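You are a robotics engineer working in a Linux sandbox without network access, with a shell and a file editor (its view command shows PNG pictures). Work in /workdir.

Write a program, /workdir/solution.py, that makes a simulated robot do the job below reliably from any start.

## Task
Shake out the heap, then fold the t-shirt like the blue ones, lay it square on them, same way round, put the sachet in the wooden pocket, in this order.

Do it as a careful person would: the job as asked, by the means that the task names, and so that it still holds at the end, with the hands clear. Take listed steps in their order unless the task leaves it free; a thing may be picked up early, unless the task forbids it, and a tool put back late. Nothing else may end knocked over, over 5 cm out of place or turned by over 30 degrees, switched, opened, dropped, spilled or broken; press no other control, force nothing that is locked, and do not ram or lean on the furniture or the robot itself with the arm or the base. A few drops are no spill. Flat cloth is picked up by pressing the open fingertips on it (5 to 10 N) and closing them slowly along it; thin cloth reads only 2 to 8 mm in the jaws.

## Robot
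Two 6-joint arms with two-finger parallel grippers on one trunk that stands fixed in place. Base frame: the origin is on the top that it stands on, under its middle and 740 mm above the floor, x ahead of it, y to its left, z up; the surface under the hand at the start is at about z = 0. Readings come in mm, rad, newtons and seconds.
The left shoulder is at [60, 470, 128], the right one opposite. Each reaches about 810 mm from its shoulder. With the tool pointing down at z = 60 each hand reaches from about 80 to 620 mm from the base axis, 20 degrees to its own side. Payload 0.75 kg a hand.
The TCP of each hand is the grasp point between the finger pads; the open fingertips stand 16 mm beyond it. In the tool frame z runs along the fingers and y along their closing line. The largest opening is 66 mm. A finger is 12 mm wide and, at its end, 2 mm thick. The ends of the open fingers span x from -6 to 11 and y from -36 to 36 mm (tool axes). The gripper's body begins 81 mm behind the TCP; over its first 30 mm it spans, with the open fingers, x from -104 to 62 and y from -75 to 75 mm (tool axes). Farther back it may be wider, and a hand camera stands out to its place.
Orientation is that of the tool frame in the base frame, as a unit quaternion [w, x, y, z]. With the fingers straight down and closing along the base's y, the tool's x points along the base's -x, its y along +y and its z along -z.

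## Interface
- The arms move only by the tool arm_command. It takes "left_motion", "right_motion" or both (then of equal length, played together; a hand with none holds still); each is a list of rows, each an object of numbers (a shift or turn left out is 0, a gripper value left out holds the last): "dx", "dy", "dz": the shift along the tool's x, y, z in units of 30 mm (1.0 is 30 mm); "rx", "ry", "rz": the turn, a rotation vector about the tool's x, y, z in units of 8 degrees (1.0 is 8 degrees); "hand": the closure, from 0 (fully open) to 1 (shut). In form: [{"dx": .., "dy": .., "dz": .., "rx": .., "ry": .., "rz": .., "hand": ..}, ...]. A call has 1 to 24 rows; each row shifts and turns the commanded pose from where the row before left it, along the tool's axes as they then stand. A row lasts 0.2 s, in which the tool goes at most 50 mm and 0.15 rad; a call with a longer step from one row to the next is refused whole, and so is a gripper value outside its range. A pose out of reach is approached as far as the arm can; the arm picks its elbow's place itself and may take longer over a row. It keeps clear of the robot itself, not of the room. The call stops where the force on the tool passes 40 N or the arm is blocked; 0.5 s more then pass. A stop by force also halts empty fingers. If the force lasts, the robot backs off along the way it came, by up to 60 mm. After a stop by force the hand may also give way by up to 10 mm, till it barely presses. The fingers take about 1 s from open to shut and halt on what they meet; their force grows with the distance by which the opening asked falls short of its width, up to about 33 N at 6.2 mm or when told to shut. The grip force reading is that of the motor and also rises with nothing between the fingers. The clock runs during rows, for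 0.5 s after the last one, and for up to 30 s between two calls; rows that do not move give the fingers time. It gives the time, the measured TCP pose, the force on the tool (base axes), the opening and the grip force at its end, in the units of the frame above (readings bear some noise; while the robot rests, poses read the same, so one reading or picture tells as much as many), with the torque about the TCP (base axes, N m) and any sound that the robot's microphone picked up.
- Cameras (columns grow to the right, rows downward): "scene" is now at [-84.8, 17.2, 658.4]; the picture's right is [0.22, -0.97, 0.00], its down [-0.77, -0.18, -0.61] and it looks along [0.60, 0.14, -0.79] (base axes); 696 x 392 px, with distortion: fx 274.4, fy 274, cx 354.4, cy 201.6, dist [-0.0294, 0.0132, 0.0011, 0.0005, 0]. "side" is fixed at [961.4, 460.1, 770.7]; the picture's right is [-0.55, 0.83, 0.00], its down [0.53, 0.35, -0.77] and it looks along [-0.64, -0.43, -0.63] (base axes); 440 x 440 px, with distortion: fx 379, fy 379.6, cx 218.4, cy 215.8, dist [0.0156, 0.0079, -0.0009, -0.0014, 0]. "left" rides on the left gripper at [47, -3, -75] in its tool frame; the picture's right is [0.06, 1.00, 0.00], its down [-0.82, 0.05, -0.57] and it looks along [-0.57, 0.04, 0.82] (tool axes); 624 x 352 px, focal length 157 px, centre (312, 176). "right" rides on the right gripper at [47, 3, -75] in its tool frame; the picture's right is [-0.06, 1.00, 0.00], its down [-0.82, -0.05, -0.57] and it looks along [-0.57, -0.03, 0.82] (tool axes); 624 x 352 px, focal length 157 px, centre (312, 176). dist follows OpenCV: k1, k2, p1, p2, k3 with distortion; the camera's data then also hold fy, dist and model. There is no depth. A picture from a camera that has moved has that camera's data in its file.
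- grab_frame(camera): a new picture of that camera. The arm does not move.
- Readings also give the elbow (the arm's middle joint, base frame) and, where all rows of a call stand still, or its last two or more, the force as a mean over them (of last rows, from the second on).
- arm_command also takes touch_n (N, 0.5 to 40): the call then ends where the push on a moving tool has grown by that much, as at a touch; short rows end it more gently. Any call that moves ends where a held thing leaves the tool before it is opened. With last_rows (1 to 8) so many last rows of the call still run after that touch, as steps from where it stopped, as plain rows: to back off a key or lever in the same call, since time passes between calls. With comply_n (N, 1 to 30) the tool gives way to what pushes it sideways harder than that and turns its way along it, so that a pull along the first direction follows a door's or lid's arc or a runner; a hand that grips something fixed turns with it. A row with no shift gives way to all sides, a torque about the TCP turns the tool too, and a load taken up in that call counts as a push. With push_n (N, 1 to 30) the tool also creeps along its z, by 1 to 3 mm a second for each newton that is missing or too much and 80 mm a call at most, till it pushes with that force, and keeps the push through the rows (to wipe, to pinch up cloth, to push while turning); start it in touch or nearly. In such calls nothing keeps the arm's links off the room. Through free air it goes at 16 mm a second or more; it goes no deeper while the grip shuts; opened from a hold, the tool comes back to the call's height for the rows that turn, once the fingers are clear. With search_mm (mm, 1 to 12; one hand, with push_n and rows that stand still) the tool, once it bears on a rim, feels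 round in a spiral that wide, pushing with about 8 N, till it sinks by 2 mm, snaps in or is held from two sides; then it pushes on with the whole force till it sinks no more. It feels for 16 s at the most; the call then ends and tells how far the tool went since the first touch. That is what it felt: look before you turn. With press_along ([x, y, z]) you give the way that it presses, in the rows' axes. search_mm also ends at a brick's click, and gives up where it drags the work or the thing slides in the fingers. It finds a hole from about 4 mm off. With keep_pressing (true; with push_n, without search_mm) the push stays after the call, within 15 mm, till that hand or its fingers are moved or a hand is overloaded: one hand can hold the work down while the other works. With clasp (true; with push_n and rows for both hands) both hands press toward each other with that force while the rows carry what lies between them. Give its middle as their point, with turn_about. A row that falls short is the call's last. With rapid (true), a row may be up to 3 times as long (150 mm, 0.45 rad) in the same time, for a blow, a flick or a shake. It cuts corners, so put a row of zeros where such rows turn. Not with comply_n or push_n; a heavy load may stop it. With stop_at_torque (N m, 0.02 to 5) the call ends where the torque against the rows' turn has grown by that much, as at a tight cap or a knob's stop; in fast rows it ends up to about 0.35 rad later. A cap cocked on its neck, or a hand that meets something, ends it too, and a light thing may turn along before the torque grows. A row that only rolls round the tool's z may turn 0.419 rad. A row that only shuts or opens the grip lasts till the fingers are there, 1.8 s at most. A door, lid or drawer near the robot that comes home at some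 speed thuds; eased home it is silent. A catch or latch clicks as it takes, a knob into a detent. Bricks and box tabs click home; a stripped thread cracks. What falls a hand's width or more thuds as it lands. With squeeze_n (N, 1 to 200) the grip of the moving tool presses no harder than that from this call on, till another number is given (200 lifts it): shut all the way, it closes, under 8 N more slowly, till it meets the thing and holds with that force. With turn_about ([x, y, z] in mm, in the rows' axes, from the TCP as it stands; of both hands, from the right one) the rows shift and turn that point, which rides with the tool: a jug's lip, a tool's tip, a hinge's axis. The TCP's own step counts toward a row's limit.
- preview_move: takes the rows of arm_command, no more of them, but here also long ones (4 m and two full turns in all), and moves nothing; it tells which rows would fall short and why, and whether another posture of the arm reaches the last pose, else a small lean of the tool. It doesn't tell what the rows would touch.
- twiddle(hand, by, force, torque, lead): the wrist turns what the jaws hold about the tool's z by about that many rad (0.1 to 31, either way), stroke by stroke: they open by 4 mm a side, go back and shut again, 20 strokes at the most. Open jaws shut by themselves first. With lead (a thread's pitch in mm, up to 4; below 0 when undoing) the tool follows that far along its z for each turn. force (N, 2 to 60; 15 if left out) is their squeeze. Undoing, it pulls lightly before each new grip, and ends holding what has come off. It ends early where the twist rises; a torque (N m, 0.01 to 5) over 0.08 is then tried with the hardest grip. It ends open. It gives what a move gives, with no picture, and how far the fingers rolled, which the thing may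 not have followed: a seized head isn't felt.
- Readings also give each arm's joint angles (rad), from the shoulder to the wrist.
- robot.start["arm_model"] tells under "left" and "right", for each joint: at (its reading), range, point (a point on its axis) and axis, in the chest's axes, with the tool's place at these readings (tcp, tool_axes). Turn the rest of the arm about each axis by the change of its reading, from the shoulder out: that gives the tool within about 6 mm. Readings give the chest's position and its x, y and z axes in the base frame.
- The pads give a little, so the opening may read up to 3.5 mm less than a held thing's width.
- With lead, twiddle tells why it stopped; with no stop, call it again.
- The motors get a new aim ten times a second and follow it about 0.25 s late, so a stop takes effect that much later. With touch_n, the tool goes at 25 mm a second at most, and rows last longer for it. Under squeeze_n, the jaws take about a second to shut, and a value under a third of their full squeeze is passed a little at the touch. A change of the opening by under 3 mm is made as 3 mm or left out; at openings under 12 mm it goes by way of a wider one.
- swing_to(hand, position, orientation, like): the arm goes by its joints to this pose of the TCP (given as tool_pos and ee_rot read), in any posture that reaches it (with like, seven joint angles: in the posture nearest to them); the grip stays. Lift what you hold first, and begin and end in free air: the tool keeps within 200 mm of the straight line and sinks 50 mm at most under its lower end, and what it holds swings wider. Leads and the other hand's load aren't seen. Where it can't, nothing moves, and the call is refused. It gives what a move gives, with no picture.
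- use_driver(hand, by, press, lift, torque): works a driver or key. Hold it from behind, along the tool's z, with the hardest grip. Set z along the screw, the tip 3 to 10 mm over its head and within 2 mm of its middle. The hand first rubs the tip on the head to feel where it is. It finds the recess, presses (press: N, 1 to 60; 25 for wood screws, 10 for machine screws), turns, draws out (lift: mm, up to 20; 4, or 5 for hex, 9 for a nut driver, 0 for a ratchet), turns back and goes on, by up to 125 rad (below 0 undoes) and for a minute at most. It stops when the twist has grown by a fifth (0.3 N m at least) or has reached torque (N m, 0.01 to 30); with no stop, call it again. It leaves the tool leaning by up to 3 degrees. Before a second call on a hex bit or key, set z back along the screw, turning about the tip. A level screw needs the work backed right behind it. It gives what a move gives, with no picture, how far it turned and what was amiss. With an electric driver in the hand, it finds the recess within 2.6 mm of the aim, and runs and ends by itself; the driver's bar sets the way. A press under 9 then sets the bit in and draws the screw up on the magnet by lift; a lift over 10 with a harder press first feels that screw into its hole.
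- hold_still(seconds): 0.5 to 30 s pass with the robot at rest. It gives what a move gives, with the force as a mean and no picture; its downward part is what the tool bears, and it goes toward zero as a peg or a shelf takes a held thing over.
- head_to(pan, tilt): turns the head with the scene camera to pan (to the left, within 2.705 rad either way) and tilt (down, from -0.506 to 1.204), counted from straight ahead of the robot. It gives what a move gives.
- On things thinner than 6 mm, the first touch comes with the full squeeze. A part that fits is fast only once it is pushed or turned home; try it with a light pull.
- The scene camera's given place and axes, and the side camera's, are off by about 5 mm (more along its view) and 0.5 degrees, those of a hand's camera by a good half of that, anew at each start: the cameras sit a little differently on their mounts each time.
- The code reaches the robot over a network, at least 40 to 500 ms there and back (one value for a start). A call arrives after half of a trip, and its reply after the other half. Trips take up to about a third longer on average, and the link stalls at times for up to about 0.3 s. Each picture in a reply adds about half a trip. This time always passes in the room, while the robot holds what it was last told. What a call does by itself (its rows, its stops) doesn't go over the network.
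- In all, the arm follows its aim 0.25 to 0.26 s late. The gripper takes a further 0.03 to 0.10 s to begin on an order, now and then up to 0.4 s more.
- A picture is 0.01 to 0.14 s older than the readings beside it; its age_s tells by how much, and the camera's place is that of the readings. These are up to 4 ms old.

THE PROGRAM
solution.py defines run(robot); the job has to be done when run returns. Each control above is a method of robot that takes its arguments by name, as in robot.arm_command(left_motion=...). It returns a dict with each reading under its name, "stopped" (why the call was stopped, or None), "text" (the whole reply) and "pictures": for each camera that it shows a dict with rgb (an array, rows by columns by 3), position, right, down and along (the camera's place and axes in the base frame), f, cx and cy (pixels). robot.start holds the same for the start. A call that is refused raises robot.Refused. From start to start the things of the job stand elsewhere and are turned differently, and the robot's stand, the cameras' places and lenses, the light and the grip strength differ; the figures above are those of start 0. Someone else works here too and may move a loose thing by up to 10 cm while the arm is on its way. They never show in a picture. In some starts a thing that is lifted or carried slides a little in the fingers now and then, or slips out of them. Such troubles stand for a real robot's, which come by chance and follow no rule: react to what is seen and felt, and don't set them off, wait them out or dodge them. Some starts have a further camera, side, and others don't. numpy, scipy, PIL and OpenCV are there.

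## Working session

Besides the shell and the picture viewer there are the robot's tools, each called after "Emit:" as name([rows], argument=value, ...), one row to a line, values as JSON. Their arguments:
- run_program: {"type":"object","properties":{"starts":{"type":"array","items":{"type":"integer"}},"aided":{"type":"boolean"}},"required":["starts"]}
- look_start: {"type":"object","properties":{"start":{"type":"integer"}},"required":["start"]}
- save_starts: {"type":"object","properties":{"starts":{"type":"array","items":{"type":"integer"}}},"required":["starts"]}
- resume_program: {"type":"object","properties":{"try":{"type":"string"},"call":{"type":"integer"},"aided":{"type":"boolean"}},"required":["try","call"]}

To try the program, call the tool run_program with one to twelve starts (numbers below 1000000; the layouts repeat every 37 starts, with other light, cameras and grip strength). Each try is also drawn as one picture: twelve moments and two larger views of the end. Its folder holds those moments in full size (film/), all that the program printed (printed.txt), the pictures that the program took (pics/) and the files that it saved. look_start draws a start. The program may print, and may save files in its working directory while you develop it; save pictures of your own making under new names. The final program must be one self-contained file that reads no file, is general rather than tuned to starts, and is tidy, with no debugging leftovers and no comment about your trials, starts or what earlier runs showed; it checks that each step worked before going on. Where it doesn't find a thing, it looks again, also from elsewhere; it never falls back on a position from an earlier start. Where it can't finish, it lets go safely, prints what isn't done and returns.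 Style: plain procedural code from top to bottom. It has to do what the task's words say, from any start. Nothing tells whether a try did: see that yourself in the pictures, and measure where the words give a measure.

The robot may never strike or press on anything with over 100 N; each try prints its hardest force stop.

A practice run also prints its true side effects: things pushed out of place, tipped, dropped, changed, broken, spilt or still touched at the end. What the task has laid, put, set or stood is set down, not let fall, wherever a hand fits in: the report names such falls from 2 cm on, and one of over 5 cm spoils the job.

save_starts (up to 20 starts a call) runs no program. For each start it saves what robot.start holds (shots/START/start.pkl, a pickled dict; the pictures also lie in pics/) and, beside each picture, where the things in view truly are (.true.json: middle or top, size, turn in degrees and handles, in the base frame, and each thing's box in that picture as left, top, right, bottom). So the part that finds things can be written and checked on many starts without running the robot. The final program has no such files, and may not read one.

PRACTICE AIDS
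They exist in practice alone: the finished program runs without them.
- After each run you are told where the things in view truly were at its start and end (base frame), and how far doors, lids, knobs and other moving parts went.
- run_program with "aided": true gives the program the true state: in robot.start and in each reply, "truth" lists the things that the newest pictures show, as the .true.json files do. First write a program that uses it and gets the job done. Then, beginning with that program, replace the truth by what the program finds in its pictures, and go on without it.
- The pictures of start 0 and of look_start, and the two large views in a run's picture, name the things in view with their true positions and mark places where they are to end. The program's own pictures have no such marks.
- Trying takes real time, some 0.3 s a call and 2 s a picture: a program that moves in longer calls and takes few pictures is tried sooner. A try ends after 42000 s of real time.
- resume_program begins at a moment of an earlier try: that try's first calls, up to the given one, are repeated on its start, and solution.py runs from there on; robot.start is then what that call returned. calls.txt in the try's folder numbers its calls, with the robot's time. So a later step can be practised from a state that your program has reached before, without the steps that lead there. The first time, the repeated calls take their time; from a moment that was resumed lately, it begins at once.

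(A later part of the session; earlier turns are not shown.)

View /workdir/view/m.png

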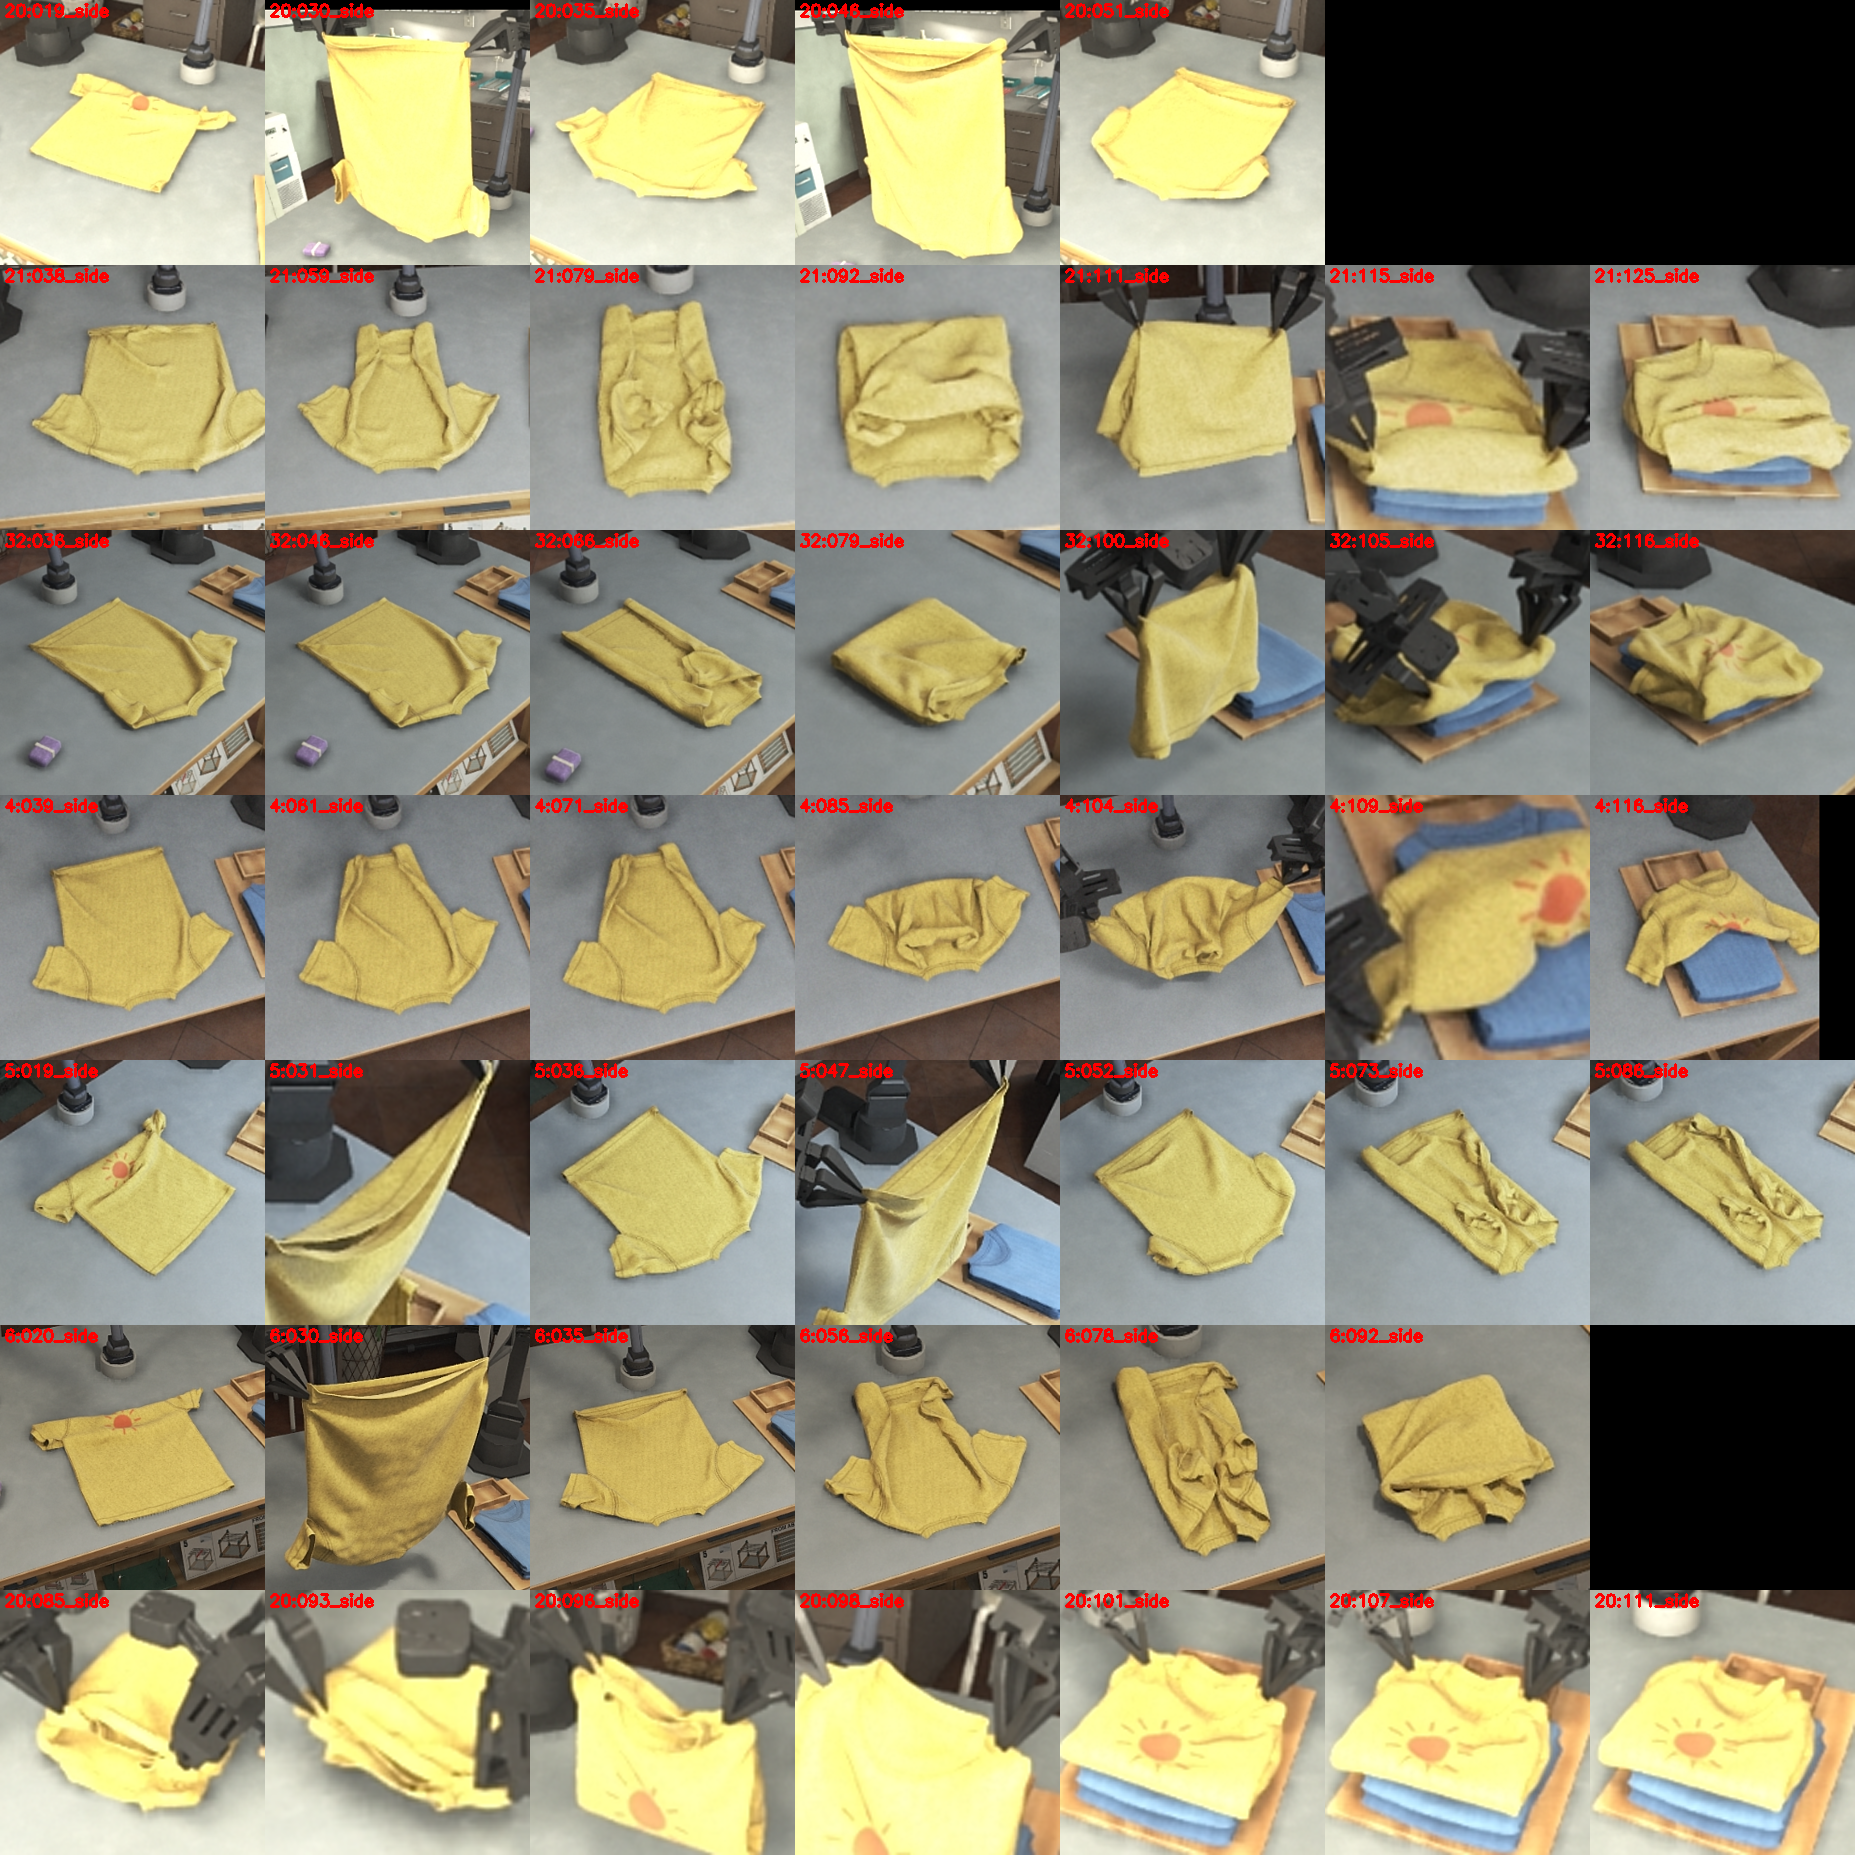

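```bash
cd /workdir && grep -n "def " dev/task3.py; sed -n '/def flip_onto/,/^def [a-z_]*(.*):$/p' dev/task3.py | head -80; grep -n -A14 -i "flip\|hang" runs/013_start21/log.txt | cut -c1-330 | head -70; ls runs/013_start21/pics/*.png runs/013_start32/pics/*.png | xargs -n1 basename | tr '\n' ' '
```

```text
1:def leaning(h,R,x,tilt): return tipped(R,x[2]-90*SIDE[h],tilt)
2:def choose_place(cam,rim,x_best,xs):
12:def spread_heap(cam,shirt):
34:def lay_from_hem(cam,shirt,a,b):
48:def turn_over(h,x,u,L,line,R,top):
59:def fold_sides(shirt,x,U,bite,line,tops,hands=HANDS):
67:def fold_corners(shirt,x):
70:def fold_sleeves(shirt,x):
75:def fold_hem(shirt,x):
81:    def arc(angles,short=0,z=None):
95:def board_rim(n=8):
98:def work_pose(board,packet):
112:def board_truth():
115:def slide_board(board,goal):
137:def on_pile(cam,pile):
142:def lay_on_pile(cam,x,pile):
156:    def both(*points):
172:def take_sachet(h,x,level):
184:def set_down(h,p,R,level):
189:def put_in_pocket(board):
199:def stow_sachet(board):
000_left.png 000_right.png 000_scene.png 000_side.png 003_scene.png 005_left.png 006_right.png 019_scene.png 020_side.png 022_left.png 023_right.png 032_side.png 037_scene.png 038_side.png 040_left.png 041_right.png 049_left.png 054_right.png 058_scene.png 059_side.png 061_left.png 062_right.png 070_left.png 075_right.png 078_scene.png 079_side.png 081_left.png 082_right.png 088_scene.png 091_scene.png 092_side.png 094_left.png 099_scene.png 102_scene.png 104_left.png 105_right.png 111_side.png 114_scene.png 115_side.png 118_scene.png 121_scene.png 124_scene.png 125_side.png 127_left.png 000_left.png 000_right.png 000_scene.png 000_side.png 003_scene.png 005_left.png 006_right.png 019_scene.png 020_side.png 022_left.png 023_right.png 031_side.png 035_scene.png 036_side.png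 038_left.png 039_right.png 045_scene.png 046_side.png 048_left.png 049_right.png 056_left.png 062_right.png 065_scene.png 066_side.png 068_left.png 069_right.png 075_scene.png 078_scene.png 079_side.png 081_left.png 086_scene.png 088_scene.png 091_scene.png 093_left.png 094_right.png 100_side.png 104_scene.png 105_side.png 109_scene.png 112_scene.png 115_scene.png 116_side.png 118_left.png 
```

```bash
cd /workdir && grep -h "strip" runs/018_*/log.txt | cut -c1-260; for r in runs/018_*; do grep -A1 "packet" $r/log.txt | tail -1 | cut -c1-400; done
```

```text
== 107.0 strip [122.  -45.5  -3.7] 426.1244622613664 [(20, 87, 88), (60, 90, 89), (100, 94, 92), (140, 95, 92), (180, 99, 98), (220, 100, 107), (260, 103, 106), (300, 105, 108), (340, 108, 101), (380, 110, 83)]
== 115.8 strip [132.2 -44.2  -1.7] 416.4171022722285 [(20, 85, 84), (60, 88, 86), (100, 88, 89), (140, 90, 91), (180, 92, 91), (220, 91, 90), (260, 90, 90), (300, 89, 93), (340, 95, 96), (380, 101, 95)]
== 154.1 strip [122.4  -3.2   3.4] 423.446036657954 [(20, 80, 82), (60, 83, 87), (100, 88, 91), (140, 91, 91), (180, 95, 87), (220, 95, 92), (260, 92, 90), (300, 88, 95), (340, 87, 85), (380, 89, 90)]
== 96.6 strip [131.2 -70.5   3. ] 429.56126570383276 [(20, 98, 89), (60, 99, 95), (100, 101, 103), (140, 107, 107), (180, 108, 106), (220, 107, 105), (260, 103, 103), (300, 99, 98), (340, 91, 95), (380, 89, 88)]
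== 159.9 strip [138.7 -41.2   1.8] 422.91708381275396 [(20, 97, 88), (60, 97, 93), (100, 96, 98), (140, 97, 103), (180, 99, 100), (220, 98, 100), (260, 94, 101), (300, 100, 100), (340, 104, 99), (380, 101, 92)]
== 104.5 strip [126.6 -49.1  -1. ] 420.69285733355724 [(20, 79, 71), (60, 78, 75), (100, 81, 79), (140, 84, 89), (180, 84, 91), (220, 87, 95), (260, 90, 95), (300, 92, 92), (340, 93, 87), (380, 101, 83)]
== 99.0 strip [124.8 -91.   -0.2] 439.0369146392435 [(20, 87, 89), (60, 89, 91), (100, 91, 91), (140, 91, 91), (180, 93, 92), (220, 94, 92), (260, 94, 92), (300, 92, 94), (340, 94, 94), (380, 96, 96)]
== 105.7 strip [132.4 -55.3   1.5] 425.2839458722476 [(20, 92, 85), (60, 93, 88), (100, 95, 94), (140, 96, 100), (180, 97, 101), (220, 96, 100), (260, 97, 97), (300, 98, 96), (340, 97, 95), (380, 100, 93)]
== 114.5 strip [127.1 -23.9   2.2] 421.1037431099249 [(20, 79, 85), (60, 84, 87), (100, 87, 88), (140, 89, 86), (180, 89, 87), (220, 90, 89), (260, 90, 88), (300, 89, 90), (340, 89, 93), (380, 94, 92)]
== 107.0 strip [130.  -61.2   1.8] 426.21184325104997 [(20, 88, 90), (60, 87, 89), (100, 88, 90), (140, 91, 91), (180, 93, 90), (220, 92, 90), (260, 91, 88), (300, 92, 93), (340, 93, 96), (380, 97, 99)]
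== 103.6 strip [114.3 -44.    1.9] 429.5716607999909 [(20, 87, 91), (60, 91, 92), (100, 95, 95), (140, 98, 99), (180, 96, 97), (220, 97, 95), (260, 96, 90), (300, 94, 98), (340, 94, 97), (380, 94, 94)]
== 115.0 strip [126.6 -34.1  -2.8] 423.2265828422652 [(20, 73, 73), (60, 79, 77), (100, 83, 82), (140, 86, 87), (180, 89, 89), (220, 91, 91), (260, 91, 89), (300, 91, 93), (340, 99, 99), (380, 107, 101)]
      truth {'centre': [418.0, -70.0, 12.0], 'corners': [[338.0, 40.0, 13.0], [335.0, -182.0, 18.0], [519.0, -161.0, 21.0], [513.0, 49.0, 8.0]], 'top_z': 42.0, 'own_corners': [[517.0, -100.0, 6.0], [517.0, -6.0, 7.0], [454.0, -64.0, 11.0], [371.0, -145.0, 1.0]], 'lies_open': 0.31, 'neck': [532.0, -62.0, 2.0]}
      truth {'centre': [432.0, -65.0, 12.0], 'corners': [[345.0, 30.0, 14.0], [336.0, -154.0, 16.0], [523.0, -164.0, 8.0], [529.0, 37.0, 9.0]], 'top_z': 39.0, 'own_corners': [[524.0, -97.0, 6.0], [519.0, -8.0, 8.0], [457.0, -99.0, 8.0], [467.0, -38.0, 13.0]], 'lies_open': 0.28, 'neck': [546.0, -58.0, 2.0]}
      truth {'centre': [402.0, 7.0, 16.0], 'corners': [[306.0, 106.0, 14.0], [334.0, -88.0, 14.0], [528.0, -57.0, 2.0], [497.0, 105.0, 3.0]], 'top_z': 54.0, 'own_corners': [[480.0, -6.0, 6.0], [475.0, 35.0, 6.0], [414.0, 23.0, 7.0], [397.0, -79.0, 23.0]], 'lies_open': 0.28, 'neck': [529.0, -3.0, 2.0]}
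      truth {'centre': [419.0, -61.0, 13.0], 'corners': [[324.0, 42.0, 16.0], [332.0, -173.0, 25.0], [531.0, -133.0, 5.0], [512.0, 41.0, 23.0]], 'top_z': 41.0, 'own_corners': [[495.0, -79.0, 8.0], [514.0, -7.0, 10.0], [421.0, -73.0, 10.0], [450.0, -66.0, 6.0]], 'lies_open': 0.3, 'neck': [541.0, -54.0, 2.0]}
      truth {'centre': [434.0, -38.0, 14.0], 'corners': [[340.0, 60.0, 17.0], [342.0, -137.0, 17.0], [528.0, -121.0, 4.0], [523.0, 70.0, 8.0]], 'top_z': 48.0, 'own_corners': [[509.0, -58.0, 8.0], [534.0, 35.0, 16.0], [444.0, -27.0, 18.0], [466.0, -36.0, 6.0]], 'lies_open': 0.3, 'neck': [553.0, -38.0, 3.0]}
      truth {'centre': [412.0, -61.0, 14.0], 'corners': [[323.0, 32.0, 13.0], [316.0, -156.0, 13.0], [542.0, -111.0, 2.0], [522.0, 39.0, 5.0]], 'top_z': 41.0, 'own_corners': [[468.0, -75.0, 23.0], [485.0, -10.0, 11.0], [446.0, -82.0, 6.0], [439.0, -81.0, 20.0]], 'lies_open': 0.28, 'neck': [537.0, -55.0, 2.0]}
      truth {'centre': [417.0, -90.0, 12.0], 'corners': [[323.0, -4.0, 14.0], [319.0, -179.0, 26.0], [517.0, -181.0, 13.0], [512.0, 6.0, 5.0]], 'top_z': 39.0, 'own_corners': [[504.0, -120.0, 13.0], [495.0, -36.0, 8.0], [439.0, -115.0, 8.0], [457.0, -50.0, 14.0]], 'lies_open': 0.27, 'neck': [534.0, -84.0, 2.0]}
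      truth {'centre': [433.0, -50.0, 13.0], 'corners': [[343.0, 51.0, 21.0], [346.0, -156.0, 14.0], [533.0, -134.0, 4.0], [523.0, 58.0, 7.0]], 'top_z': 38.0, 'own_corners': [[524.0, -80.0, 13.0], [515.0, 20.0, 5.0], [452.0, -80.0, 8.0], [473.0, -63.0, 14.0]], 'lies_open': 0.29, 'neck': [547.0, -34.0, 2.0]}
      truth {'centre': [417.0, -14.0, 12.0], 'corners': [[316.0, 68.0, 24.0], [330.0, -107.0, 15.0], [525.0, -98.0, 6.0], [505.0, 87.0, 8.0]], 'top_z': 35.0, 'own_corners': [[514.0, -31.0, 5.0], [497.0, 5.0, 5.0], [429.0, -44.0, 9.0], [450.0, 38.0, 16.0]], 'lies_open': 0.27, 'neck': [529.0, -8.0, 2.0]}
      truth {'centre': [428.0, -49.0, 13.0], 'corners': [[335.0, 36.0, 21.0], [339.0, -145.0, 22.0], [537.0, -129.0, 19.0], [522.0, 52.0, 8.0]], 'top_z': 40.0, 'own_corners': [[525.0, -78.0, 7.0], [514.0, -1.0, 8.0], [456.0, -97.0, 12.0], [463.0, -5.0, 16.0]], 'lies_open': 0.28, 'neck': [541.0, -31.0, 2.0]}
      truth {'centre': [399.0, -38.0, 15.0], 'corners': [[306.0, 56.0, 13.0], [320.0, -130.0, 16.0], [507.0, -121.0, 22.0], [494.0, 65.0, 1.0]], 'top_z': 46.0, 'own_corners': [[491.0, -99.0, 22.0], [483.0, 5.0, 6.0], [413.0, -58.0, 7.0], [382.0, -51.0, 14.0]], 'lies_open': 0.29, 'neck': [525.0, -24.0, 4.0]}
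      truth {'centre': [416.0, -44.0, 12.0], 'corners': [[321.0, -130.0, 11.0], [501.0, -144.0, 3.0], [514.0, 51.0, 7.0], [329.0, 53.0, 13.0]], 'top_z': 36.0, 'own_corners': [[494.0, -90.0, 13.0], [498.0, -3.0, 6.0], [443.0, -77.0, 14.0], [446.0, -33.0, 21.0]], 'lies_open': 0.27, 'neck': [525.0, -36.0, 2.0]}
```

```bash
cd /workdir && sed -n 137,171p dev/task3.py; tail -45 runs/013_start21/log.txt | cut -c1-420 | head -34; RAW=1 H=430 python3 dev/sheet.py runs/013_start21 92 111 115 125 102 114 118 124 runs/013_start32 79 100 105 116 91 104 109 115
```

```text
def on_pile(cam,pile):
    """how the yellow shirt lies on the pile: its collar end and far end, its middle at both, its width"""
    P=to_frame(outline(find_shirt(cam,S['table'],PILE_TOP+12)),pile); collar=np.percentile(P[np.abs(P[:,1])<75,0],2); far=np.median(np.sort(P[np.abs(P[:,1])<45,0])[-25:])
    (l,_),(r,_)=side_line(P,collar+45,far-25,1),side_line(P,collar+45,far-25,-1); mid=(l+r)/2
    return dict(collar=collar,far=far,near_v=mid[0]-90*mid[1],far_v=mid[0]+100*mid[1],width=l[0]-r[0])
def lay_on_pile(cam,x,pile):
    shirt=find_shirt(cam,S['table'],14)
    P=to_frame(outline(shirt),x); top=P[np.abs(P[:,1])<80,0].max(); G={}; side=V.get('g6','fold')=='side'
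    u0=np.median(np.sort(P[np.abs(P[:,1])<50,0])[:20])
    for h in HANDS:
        Q=rim(shirt,x,h); v=width_at(Q,u0+28); u=Q[np.abs(Q[:,1]-v+22)<6,0].min()
        if side:
            G[h]=hold(h,spot(x,h,u+V.get('in6',18),v),outward(x,h),V.get('b6',20),follow=0.45); G[h]['R']=leaning(h,G[h]['R'],x,12)
        else: G[h]=hold(h,spot(x,h,u,v-V.get('in6',18)),-along(x[2]),V.get('b6',26),tilt=12 if h=='left' else 36)
        log('packet',h,'length',round(top-u),'half',round(v))
    if not pinch(shirt,G,5.,12.,12.): return False
    bias=dict(S['bias']); start={h:aim(h)[0][:2] for h in HANDS}; half=np.linalg.norm(start['left']-start['right'])/2+V.get('t6',2)
    inset=V.get('in6',18) if side else 10; hang=top-u0-inset; end=min(top-u0,229)/2-inset+V.get('e6',0); pace=V.get('p6',30)
    R={h:ex(A(0,0,np.radians(pile[2]-x[2])))@G[h]['R'] for h in HANDS}
    def both(*points):
        return {h:[way(h,place(A(u,SIDE[h]*half+v),pile)+bias[h],PILE_TOP+z,R[h],None,speed) for u,v,z,speed in points] for h in HANDS}
    rise={h:[way(h,start[h]+8*along(x[2]),45,G[h]['R']),way(h,start[h]+V.get('up',60)*along(x[2]),hang+25,G[h]['R']),way(h,start[h]+V.get('up',60)*along(x[2]),PILE_TOP+hang+30,G[h]['R'])] for h in HANDS}
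    if not go(step=35,**rise): return False
    snap('side'); near=far=0.; back=end-hang
    for attempt in range(3):
        if not go(**both((back-40,near,hang+25,35),(back-34,near,hang-16,pace),(back+15,near,hang-24,pace),(back+0.5*hang,(near+far)/2,0.5*hang+4,pace),(end-35,far,45,pace),(end-8,far,22,15))): return False
        show('laid'); m=on_pile(snap('scene'),pile); log('   on pile',{k:round(v,1) for k,v in m.items()}); tr()
        if attempt==0: snap('side')
        late=m['collar']+min(top-u0,229)/2; far-=np.clip(m['far_v'],-25,25)
        if attempt==2 or(abs(m['near_v'])<8 and late<7): break
        if not go(**both((end-45,far,50,pace),(back+0.5*hang,near,0.5*hang+15,35),(back,near,hang+25,35))): return False
        near-=np.clip(m['near_v'],-30,30)
        if late>0: end-=late+2; back=end-hang
    if not go(**both((end-8-np.clip(late,-25,0),far,V.get('z6',9),12))): return False
    show('set'); let_go(HANDS,V.get('r6',30),{h:(outward(pile,h)*10 if side else along(pile[2])*V.get('sw6',14)) for h in HANDS}); return True
    r p=[ 123.3 -128.3   22.9] err=[-1.1  1.8  6.7] ang=[ 0.9 -0.5 -0.1] F=[-3.4, -0.9, 5.6] w=2.4 g=23.4
   hem fold at 169 line 178 move 17
   truth {'centre': [395.0, -62.0, 16.0], 'corners': [[313.0, -157.0, 23.0], [499.0, -157.0, 9.0], [505.0, 15.0, 8.0], [312.0, 38.0, 24.0]], 'top_z': 52.0, 'own_corners': [[470.0, -98.0, 26.0], [471.0, 4.0, 24.0], [415.0, -13.0, 18.0], [382.0, -58.0, 10.0]], 'lies_open': 0.28, 'neck': [517.0, -72.0, 2.0]}
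work pose (np.float64(18.536310259333668), array([180., 230., -10.]), array([689.04787557, 630.64581167]))
== slide 133.3
   board [213.3 395.9 -19.1] by hand [210.3 383.9 -17.6]
[wall] t=139.7 stop=None
    l p=[225.1 442.9  25. ] err=[ 1.2 -2.5  0.6] ang=[-0.9 -0.7 -0. ] F=[-0.3, 1.0, 3.9] w=5.7 g=23.7
[slid] t=142.8 stop=None
    l p=[179.5 286.6  30.6] err=[-1.6  5.3  0.2] ang=[-0.2  0.   1.2] F=[-2.6, 5.1, -2.4] w=5.7 g=23.9
   at [179.83766878 233.11541362  -7.47481556] goal [180. 230. -10.] torque [0.15, 0.04, 0.3]
   true board [178.0, 225.0, 13.0] -8.0
== lay 147.3 [356.41387045 207.78894635  -7.58207382] {'name': 'folded blue t-shirt', 'centre': [353.0, 196.0, 39.0], 'size': [189.0, 229.0, 21.0], 'yaw': 82.0, 'tilt': 0, 'foot_top_z': [29.0, 50.0]}
packet left length 213 half 99
packet right length 203 half 96
   match left [-6. -8.] miss 58 of 2129
   side, edge [None, None]
   match right [  0. -10.] miss 25 of 2037
   side, edge [None, None]
[down] t=153.4 stop=None
    l p=[323.4  36.3  24.9] err=[ 4.8 -2.9 11.1] ang=[-0.9 -0.9  0.4] F=[2.8, -1.8, 4.1] w=28.9 g=0.6
    r p=[ 329.3 -157.    24.1] err=[-1.4  3.2  9. ] ang=[ 0.9 -0.5 -0.1] F=[-0.8, 1.1, 3.3] w=28.6 g=0.1
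[pinch] t=155.9 stop=None
    l p=[323.4  25.6  24.1] err=[ 5.5 -1.  14.2] ang=[-1.2 -1.2  0. ] F=[-3.8, 7.8, 9.4] w=3.8 g=23.9
    r p=[ 334.6 -146.6   21.7] err=[ 3.3  1.  10.7] ang=[ 1.2 -0.6 -0.4] F=[-4.7, -5.0, 9.9] w=3.0 g=23.6
[laid] t=164.5 stop=None
    l p=[439.4 276.7  88.7] err=[-5.6 -0.7  1. ] ang=[-0.3  0.4 -0.2] F=[-5.7, 2.3, -0.1] w=3.8 g=23.8
    r p=[418.8  94.9  89.9] err=[-5.8  1.1  4.2] ang=[-0.3  0.3  0. ] F=[-6.7, -8.3, 0.3] w=2.7 g=24.0
   on pile {'collar': np.float64(-134.5), 'far': np.float64(87.8), 'near_v': np.float64(-25.6), 'far_v': np.float64(0.7), 'width': np.float64(226.1)}
   truth {'centre': [375.0, 190.0, 60.0], 'corners': [[252.0, 93.0, 31.0], [449.0, 93.0, 69.0], [465.0, 287.0, 66.0], [252.0, 272.0, 66.0]], 'top_z': 89.0, 'own_corners': [[313.0, 104.0, 37.0], [354.0, 325.0, 20.0], [316.0, 281.0, 57.0], [370.0, 186.0, 68.0]], 'lies_open': 0.34, 'neck': [240.0, 145.0, 50.0]}
[laid] t=171.8 stop=None
    l p=[439.7 278.1  89. ] err=[-5.2  1.4  1.3] ang=[-0.4  0.4 -0.2] F=[-6.3, 1.1, 0.3] w=3.8 g=23.8
    r p=[420.1  91.6  90. ] err=[-4.5 -1.5  4.3] ang=[-0.4  0.3 -0.1] F=[-5.3, -6.4, 0.9] w=2.7 g=23.8
   on pile {'collar': np.float64(-138.9), 'far': np.float64(105.9), 'near_v': np.float64(-8.6), 'far_v': np.float64(-1.4), 'width': np.float64(238.1)}
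```

View /workdir/view/m.png

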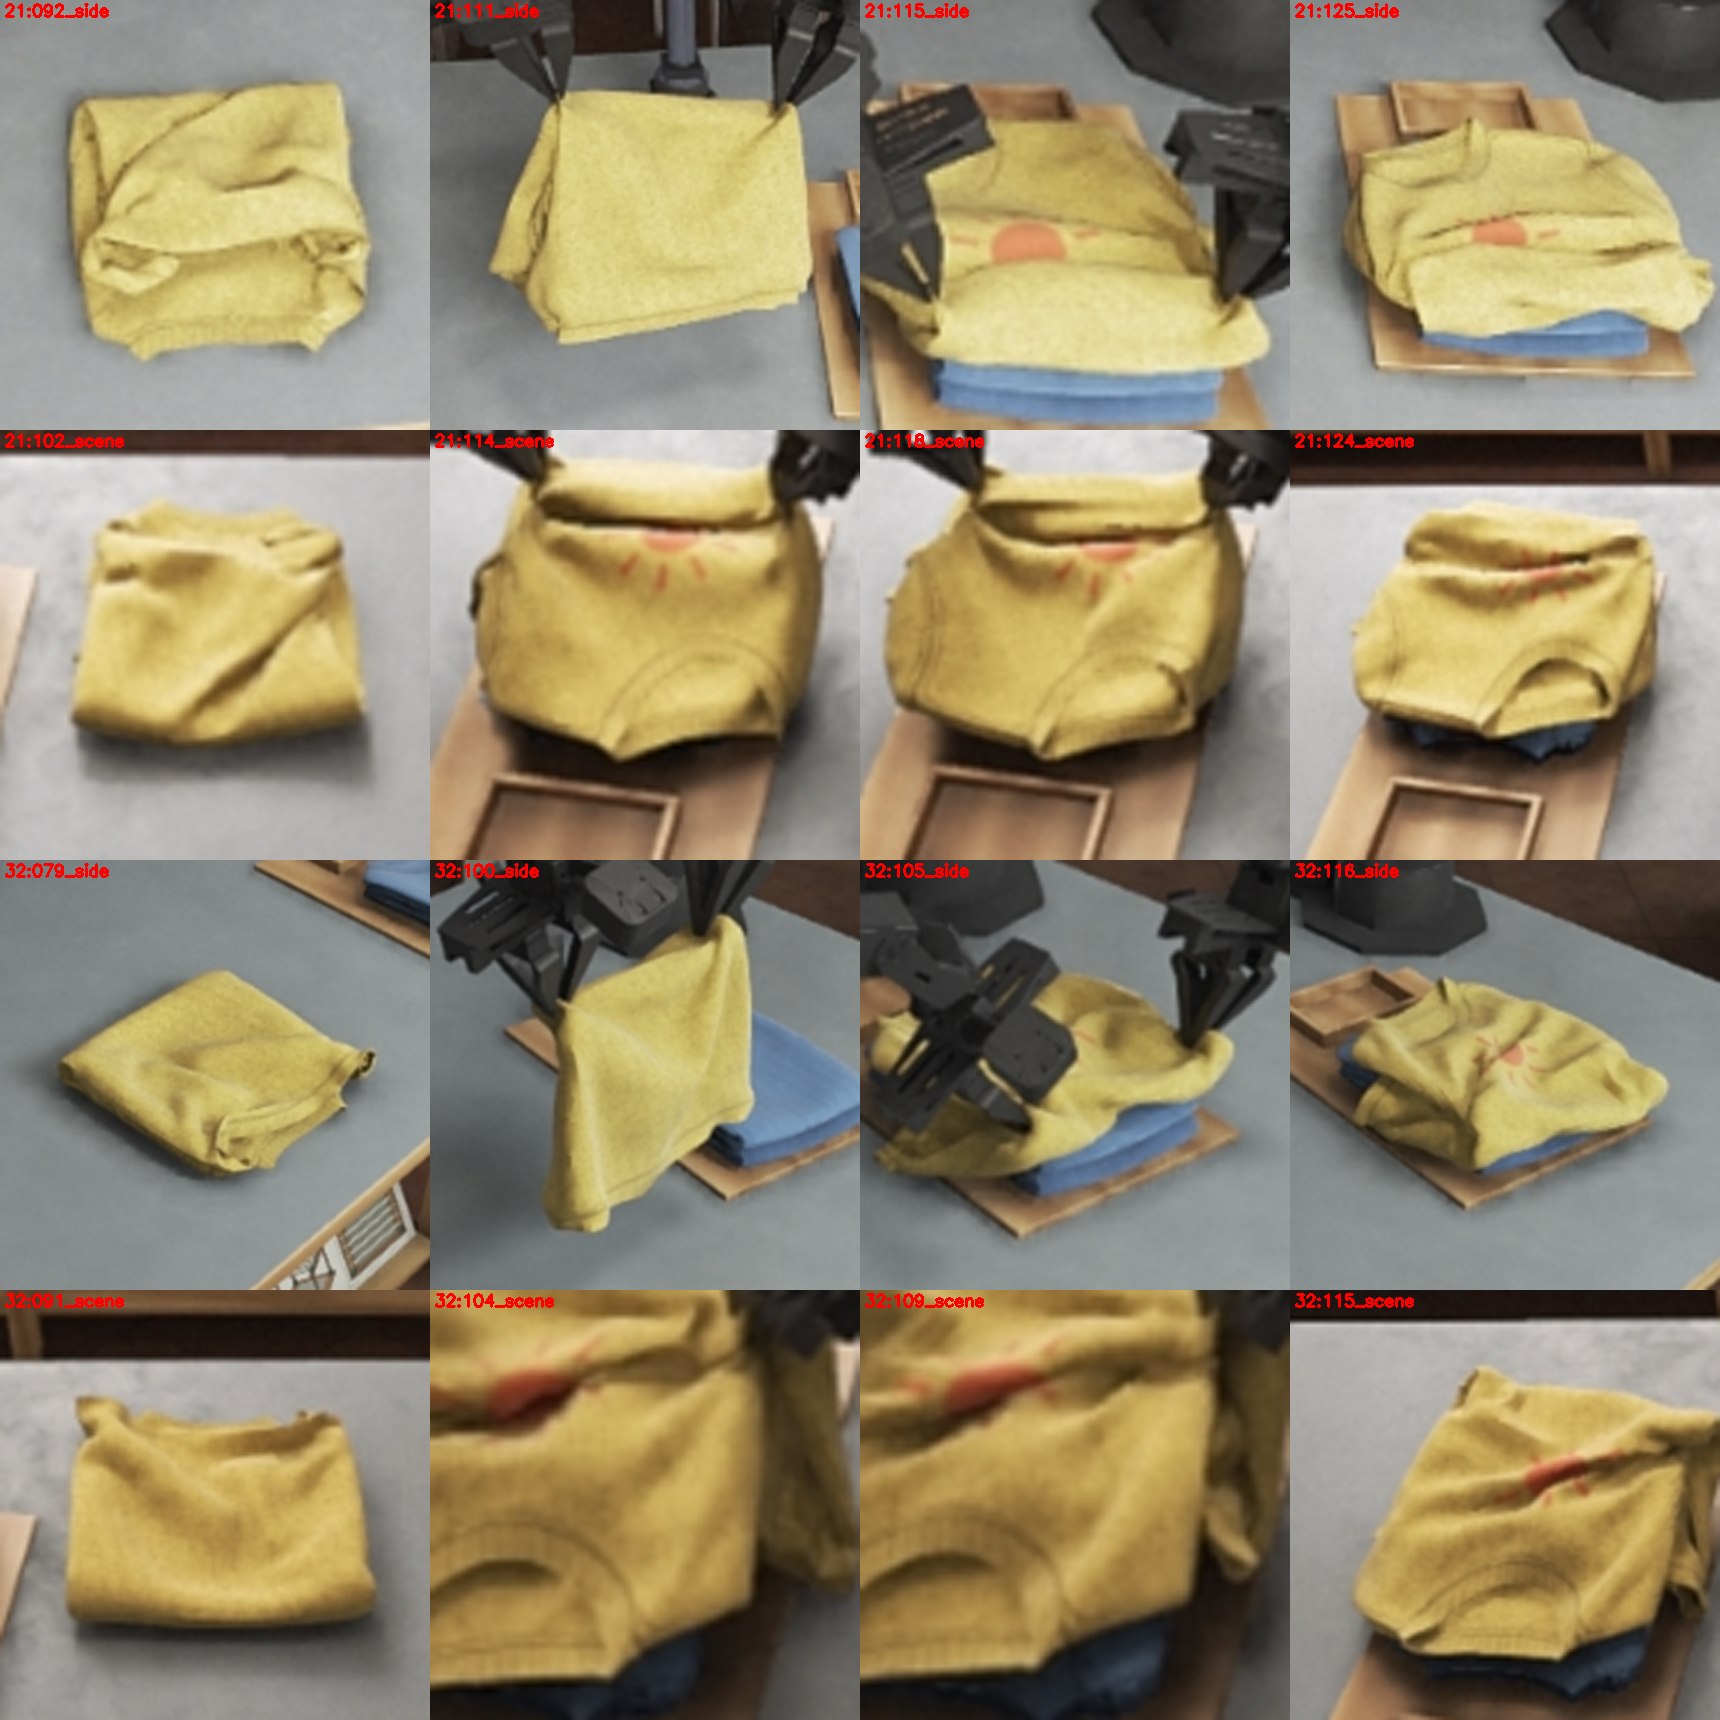

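```bash
cd /workdir; sed -n '/strip/,/on pile/p' runs/018_start36/log.txt | grep -v truth | cut -c1-200; sed -n 84,100p runs/018_start36/calls.txt | cut -c1-150
```

```text
== 105.7 strip [132.4 -55.3   1.5] 425.2839458722476 [(20, 92, 85), (60, 93, 88), (100, 95, 94), (140, 96, 100), (180, 97, 101), (220, 96, 100), (260, 97, 97), (300, 98, 96), (340, 97, 95), (380, 100,
   match left [0. 2.] miss 0.015
   edge left [0. 0.]
   match right [0. 6.] miss 0.01
   edge right [1. 0.]
   lag {'left': array([ 2.6, -0.4,  7.9]), 'right': array([ 0.1, -4.1,  0.7])} F {'left': np.float64(1.4), 'right': np.float64(0.5)}
[down] t=111.7
    l tip=[132.6  18.4   7.9] err=[ 4.  -3.1 16.6] F=[-0.7, 7.9, 13.8] w=28.8 g=0.1
    r tip=[ 140.2 -111.3    8.5] err=[2.1 1.5 9.1] F=[-2.2, -9.9, 16.0] w=29.2 g=0.7
[pinch] t=114.2
    l tip=[140.9  15.5   8.5] err=[-2.7 -6.4 17.2] F=[-2.9, 2.2, 13.2] w=3.5 g=32.9
    r tip=[ 151.  -108.5    9.4] err=[-1.   4.   9.9] F=[-4.5, -3.2, 11.3] w=2.8 g=33.3
   shoulders [416. 410.] across {'left': np.float64(72.84013023441672), 'right': np.float64(66.30465300698573)} land 382
== 127.7 packet [206. 205.] 425.2839458722476
   work place (np.float64(10.632764501651039), array([140., 220.,  -5.]))
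== 127.7 board [248.5 355.6 -10. ] goal [140. 220.  -5.]
       [{'centre': [405.0, -459.0, 11.0], 'yaw': -54.0, 'tilt': 0}, {'top': [251.0, 360.0, 8.0], 'yaw': 79.0}, {'centre': [425.0, 324.0, 39.0], 'yaw': 80.0, 'tilt': 0}, {'centre': [424.0, 335.0, 18.0]
   board [248.5 355.6 -10. ] by hand [254.5 363.1 -11.5]
[wall] t=135.5
    l tip=[238.9 302.5  11. ] err=[ 1.3 -1.9  5. ] F=[-0.5, 0.5, 0.3] w=5.8 g=33.1
   at None goal [140. 220.  -5.]
== 142.1 board [139.2 225.7  -3.7] goal [140. 220.  -5.]
       [{'centre': [405.0, -459.0, 11.0], 'yaw': -54.0, 'tilt': 0}, {'top': [140.0, 230.0, 8.0], 'yaw': 85.0}, {'centre': [316.0, 213.0, 39.0], 'yaw': 86.0, 'tilt': 0}, {'centre': [315.0, 222.0, 18.0]
   corner left [np.float64(2.0), np.float64(0.0), np.float64(0.0), np.float64(-2.0)]
   corner left [np.float64(0.0), np.float64(4.0), np.float64(10.0)]
   corner right [np.float64(-4.0), np.float64(-2.0), np.float64(-1.0), np.float64(0.0)]
   corner right [np.float64(0.0), np.float64(2.0), np.float64(7.0)]
   lag {'left': array([0.3, 0.5, 3.3]), 'right': array([ 0.6, -1.9, -0.5])} F {'left': np.float64(1.8), 'right': np.float64(0.6)}
[down] t=151.0
    l tip=[498.   42.1  10.9] err=[ 1.5 -0.4 10.9] F=[0.4, 2.6, 7.5] w=46.7 g=0.1
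    r tip=[ 501.3 -126.8   11.6] err=[ 2.9 -0.4  7.3] F=[1.2, 0.8, 2.3] w=46.7 g=0.0
[down] t=152.6
    r tip=[ 501.  -126.1   11.9] err=[ 2.5  0.3 19.4] F=[-5.7, -6.9, 21.9] w=48.8 g=0.0
[pinch] t=154.8
    l tip=[492.6  16.8   8.1] err=[ 5.2  1.3 13.8] F=[-5.1, 6.3, 5.7] w=5.8 g=33.2
    r tip=[ 494.8 -103.6    6.8] err=[ 6.6 -3.1 16.2] F=[-2.3, -5.0, 9.7] w=6.0 g=32.8
   beyond left 19.0 w 5.3
   beyond right 22.0 w 5.5
   scene error [1.  0.5]
   hang 149 collar 71 span 68 pile [316.7 212.7  -3.7]
   lag {'left': array([ 1., -0., -6.]), 'right': array([ 1., -2.,  4.])}
   lag {'left': array([ 2.,  1., -6.]), 'right': array([  2.,  -2., -12.])}
   lag {'left': array([ 0.,  0., -1.]), 'right': array([  3.,   1., -19.])}
   lag {'left': array([ 0., -0., -1.]), 'right': array([3., 0., 7.])}
   lag {'left': array([ 1., -1.,  5.]), 'right': array([ 4.,  1., 11.])}
[set] t=172.3
    l tip=[282.9 282.6  69.8] err=[ 1.2 -0.9  5.3] F=[1.7, -1.5, 2.8] w=5.3 g=33.2
    r tip=[274.2 148.3  68.9] err=[ 4.4  1.3 10.9] F=[1.3, 3.2, 5.3] w=5.3 g=33.7
== 182.3 on pile: near far left left right right [-10. -13. -12.  11.  18.  20.]
84 155.3 s grab_frame
85 155.6 s grab_frame
86 157.6 s arm_command
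87 157.8 s grab_frame
88 158.1 s grab_frame
89 158.4 s grab_frame
90 161.1 s arm_command
91 161.3 s grab_frame
92 161.6 s grab_frame
93 164.5 s arm_command
94 164.7 s grab_frame
95 165.0 s grab_frame
96 166.9 s arm_command
97 168.4 s arm_command
98 169.9 s arm_command
99 170.1 s grab_frame
100 170.5 s grab_frame
```

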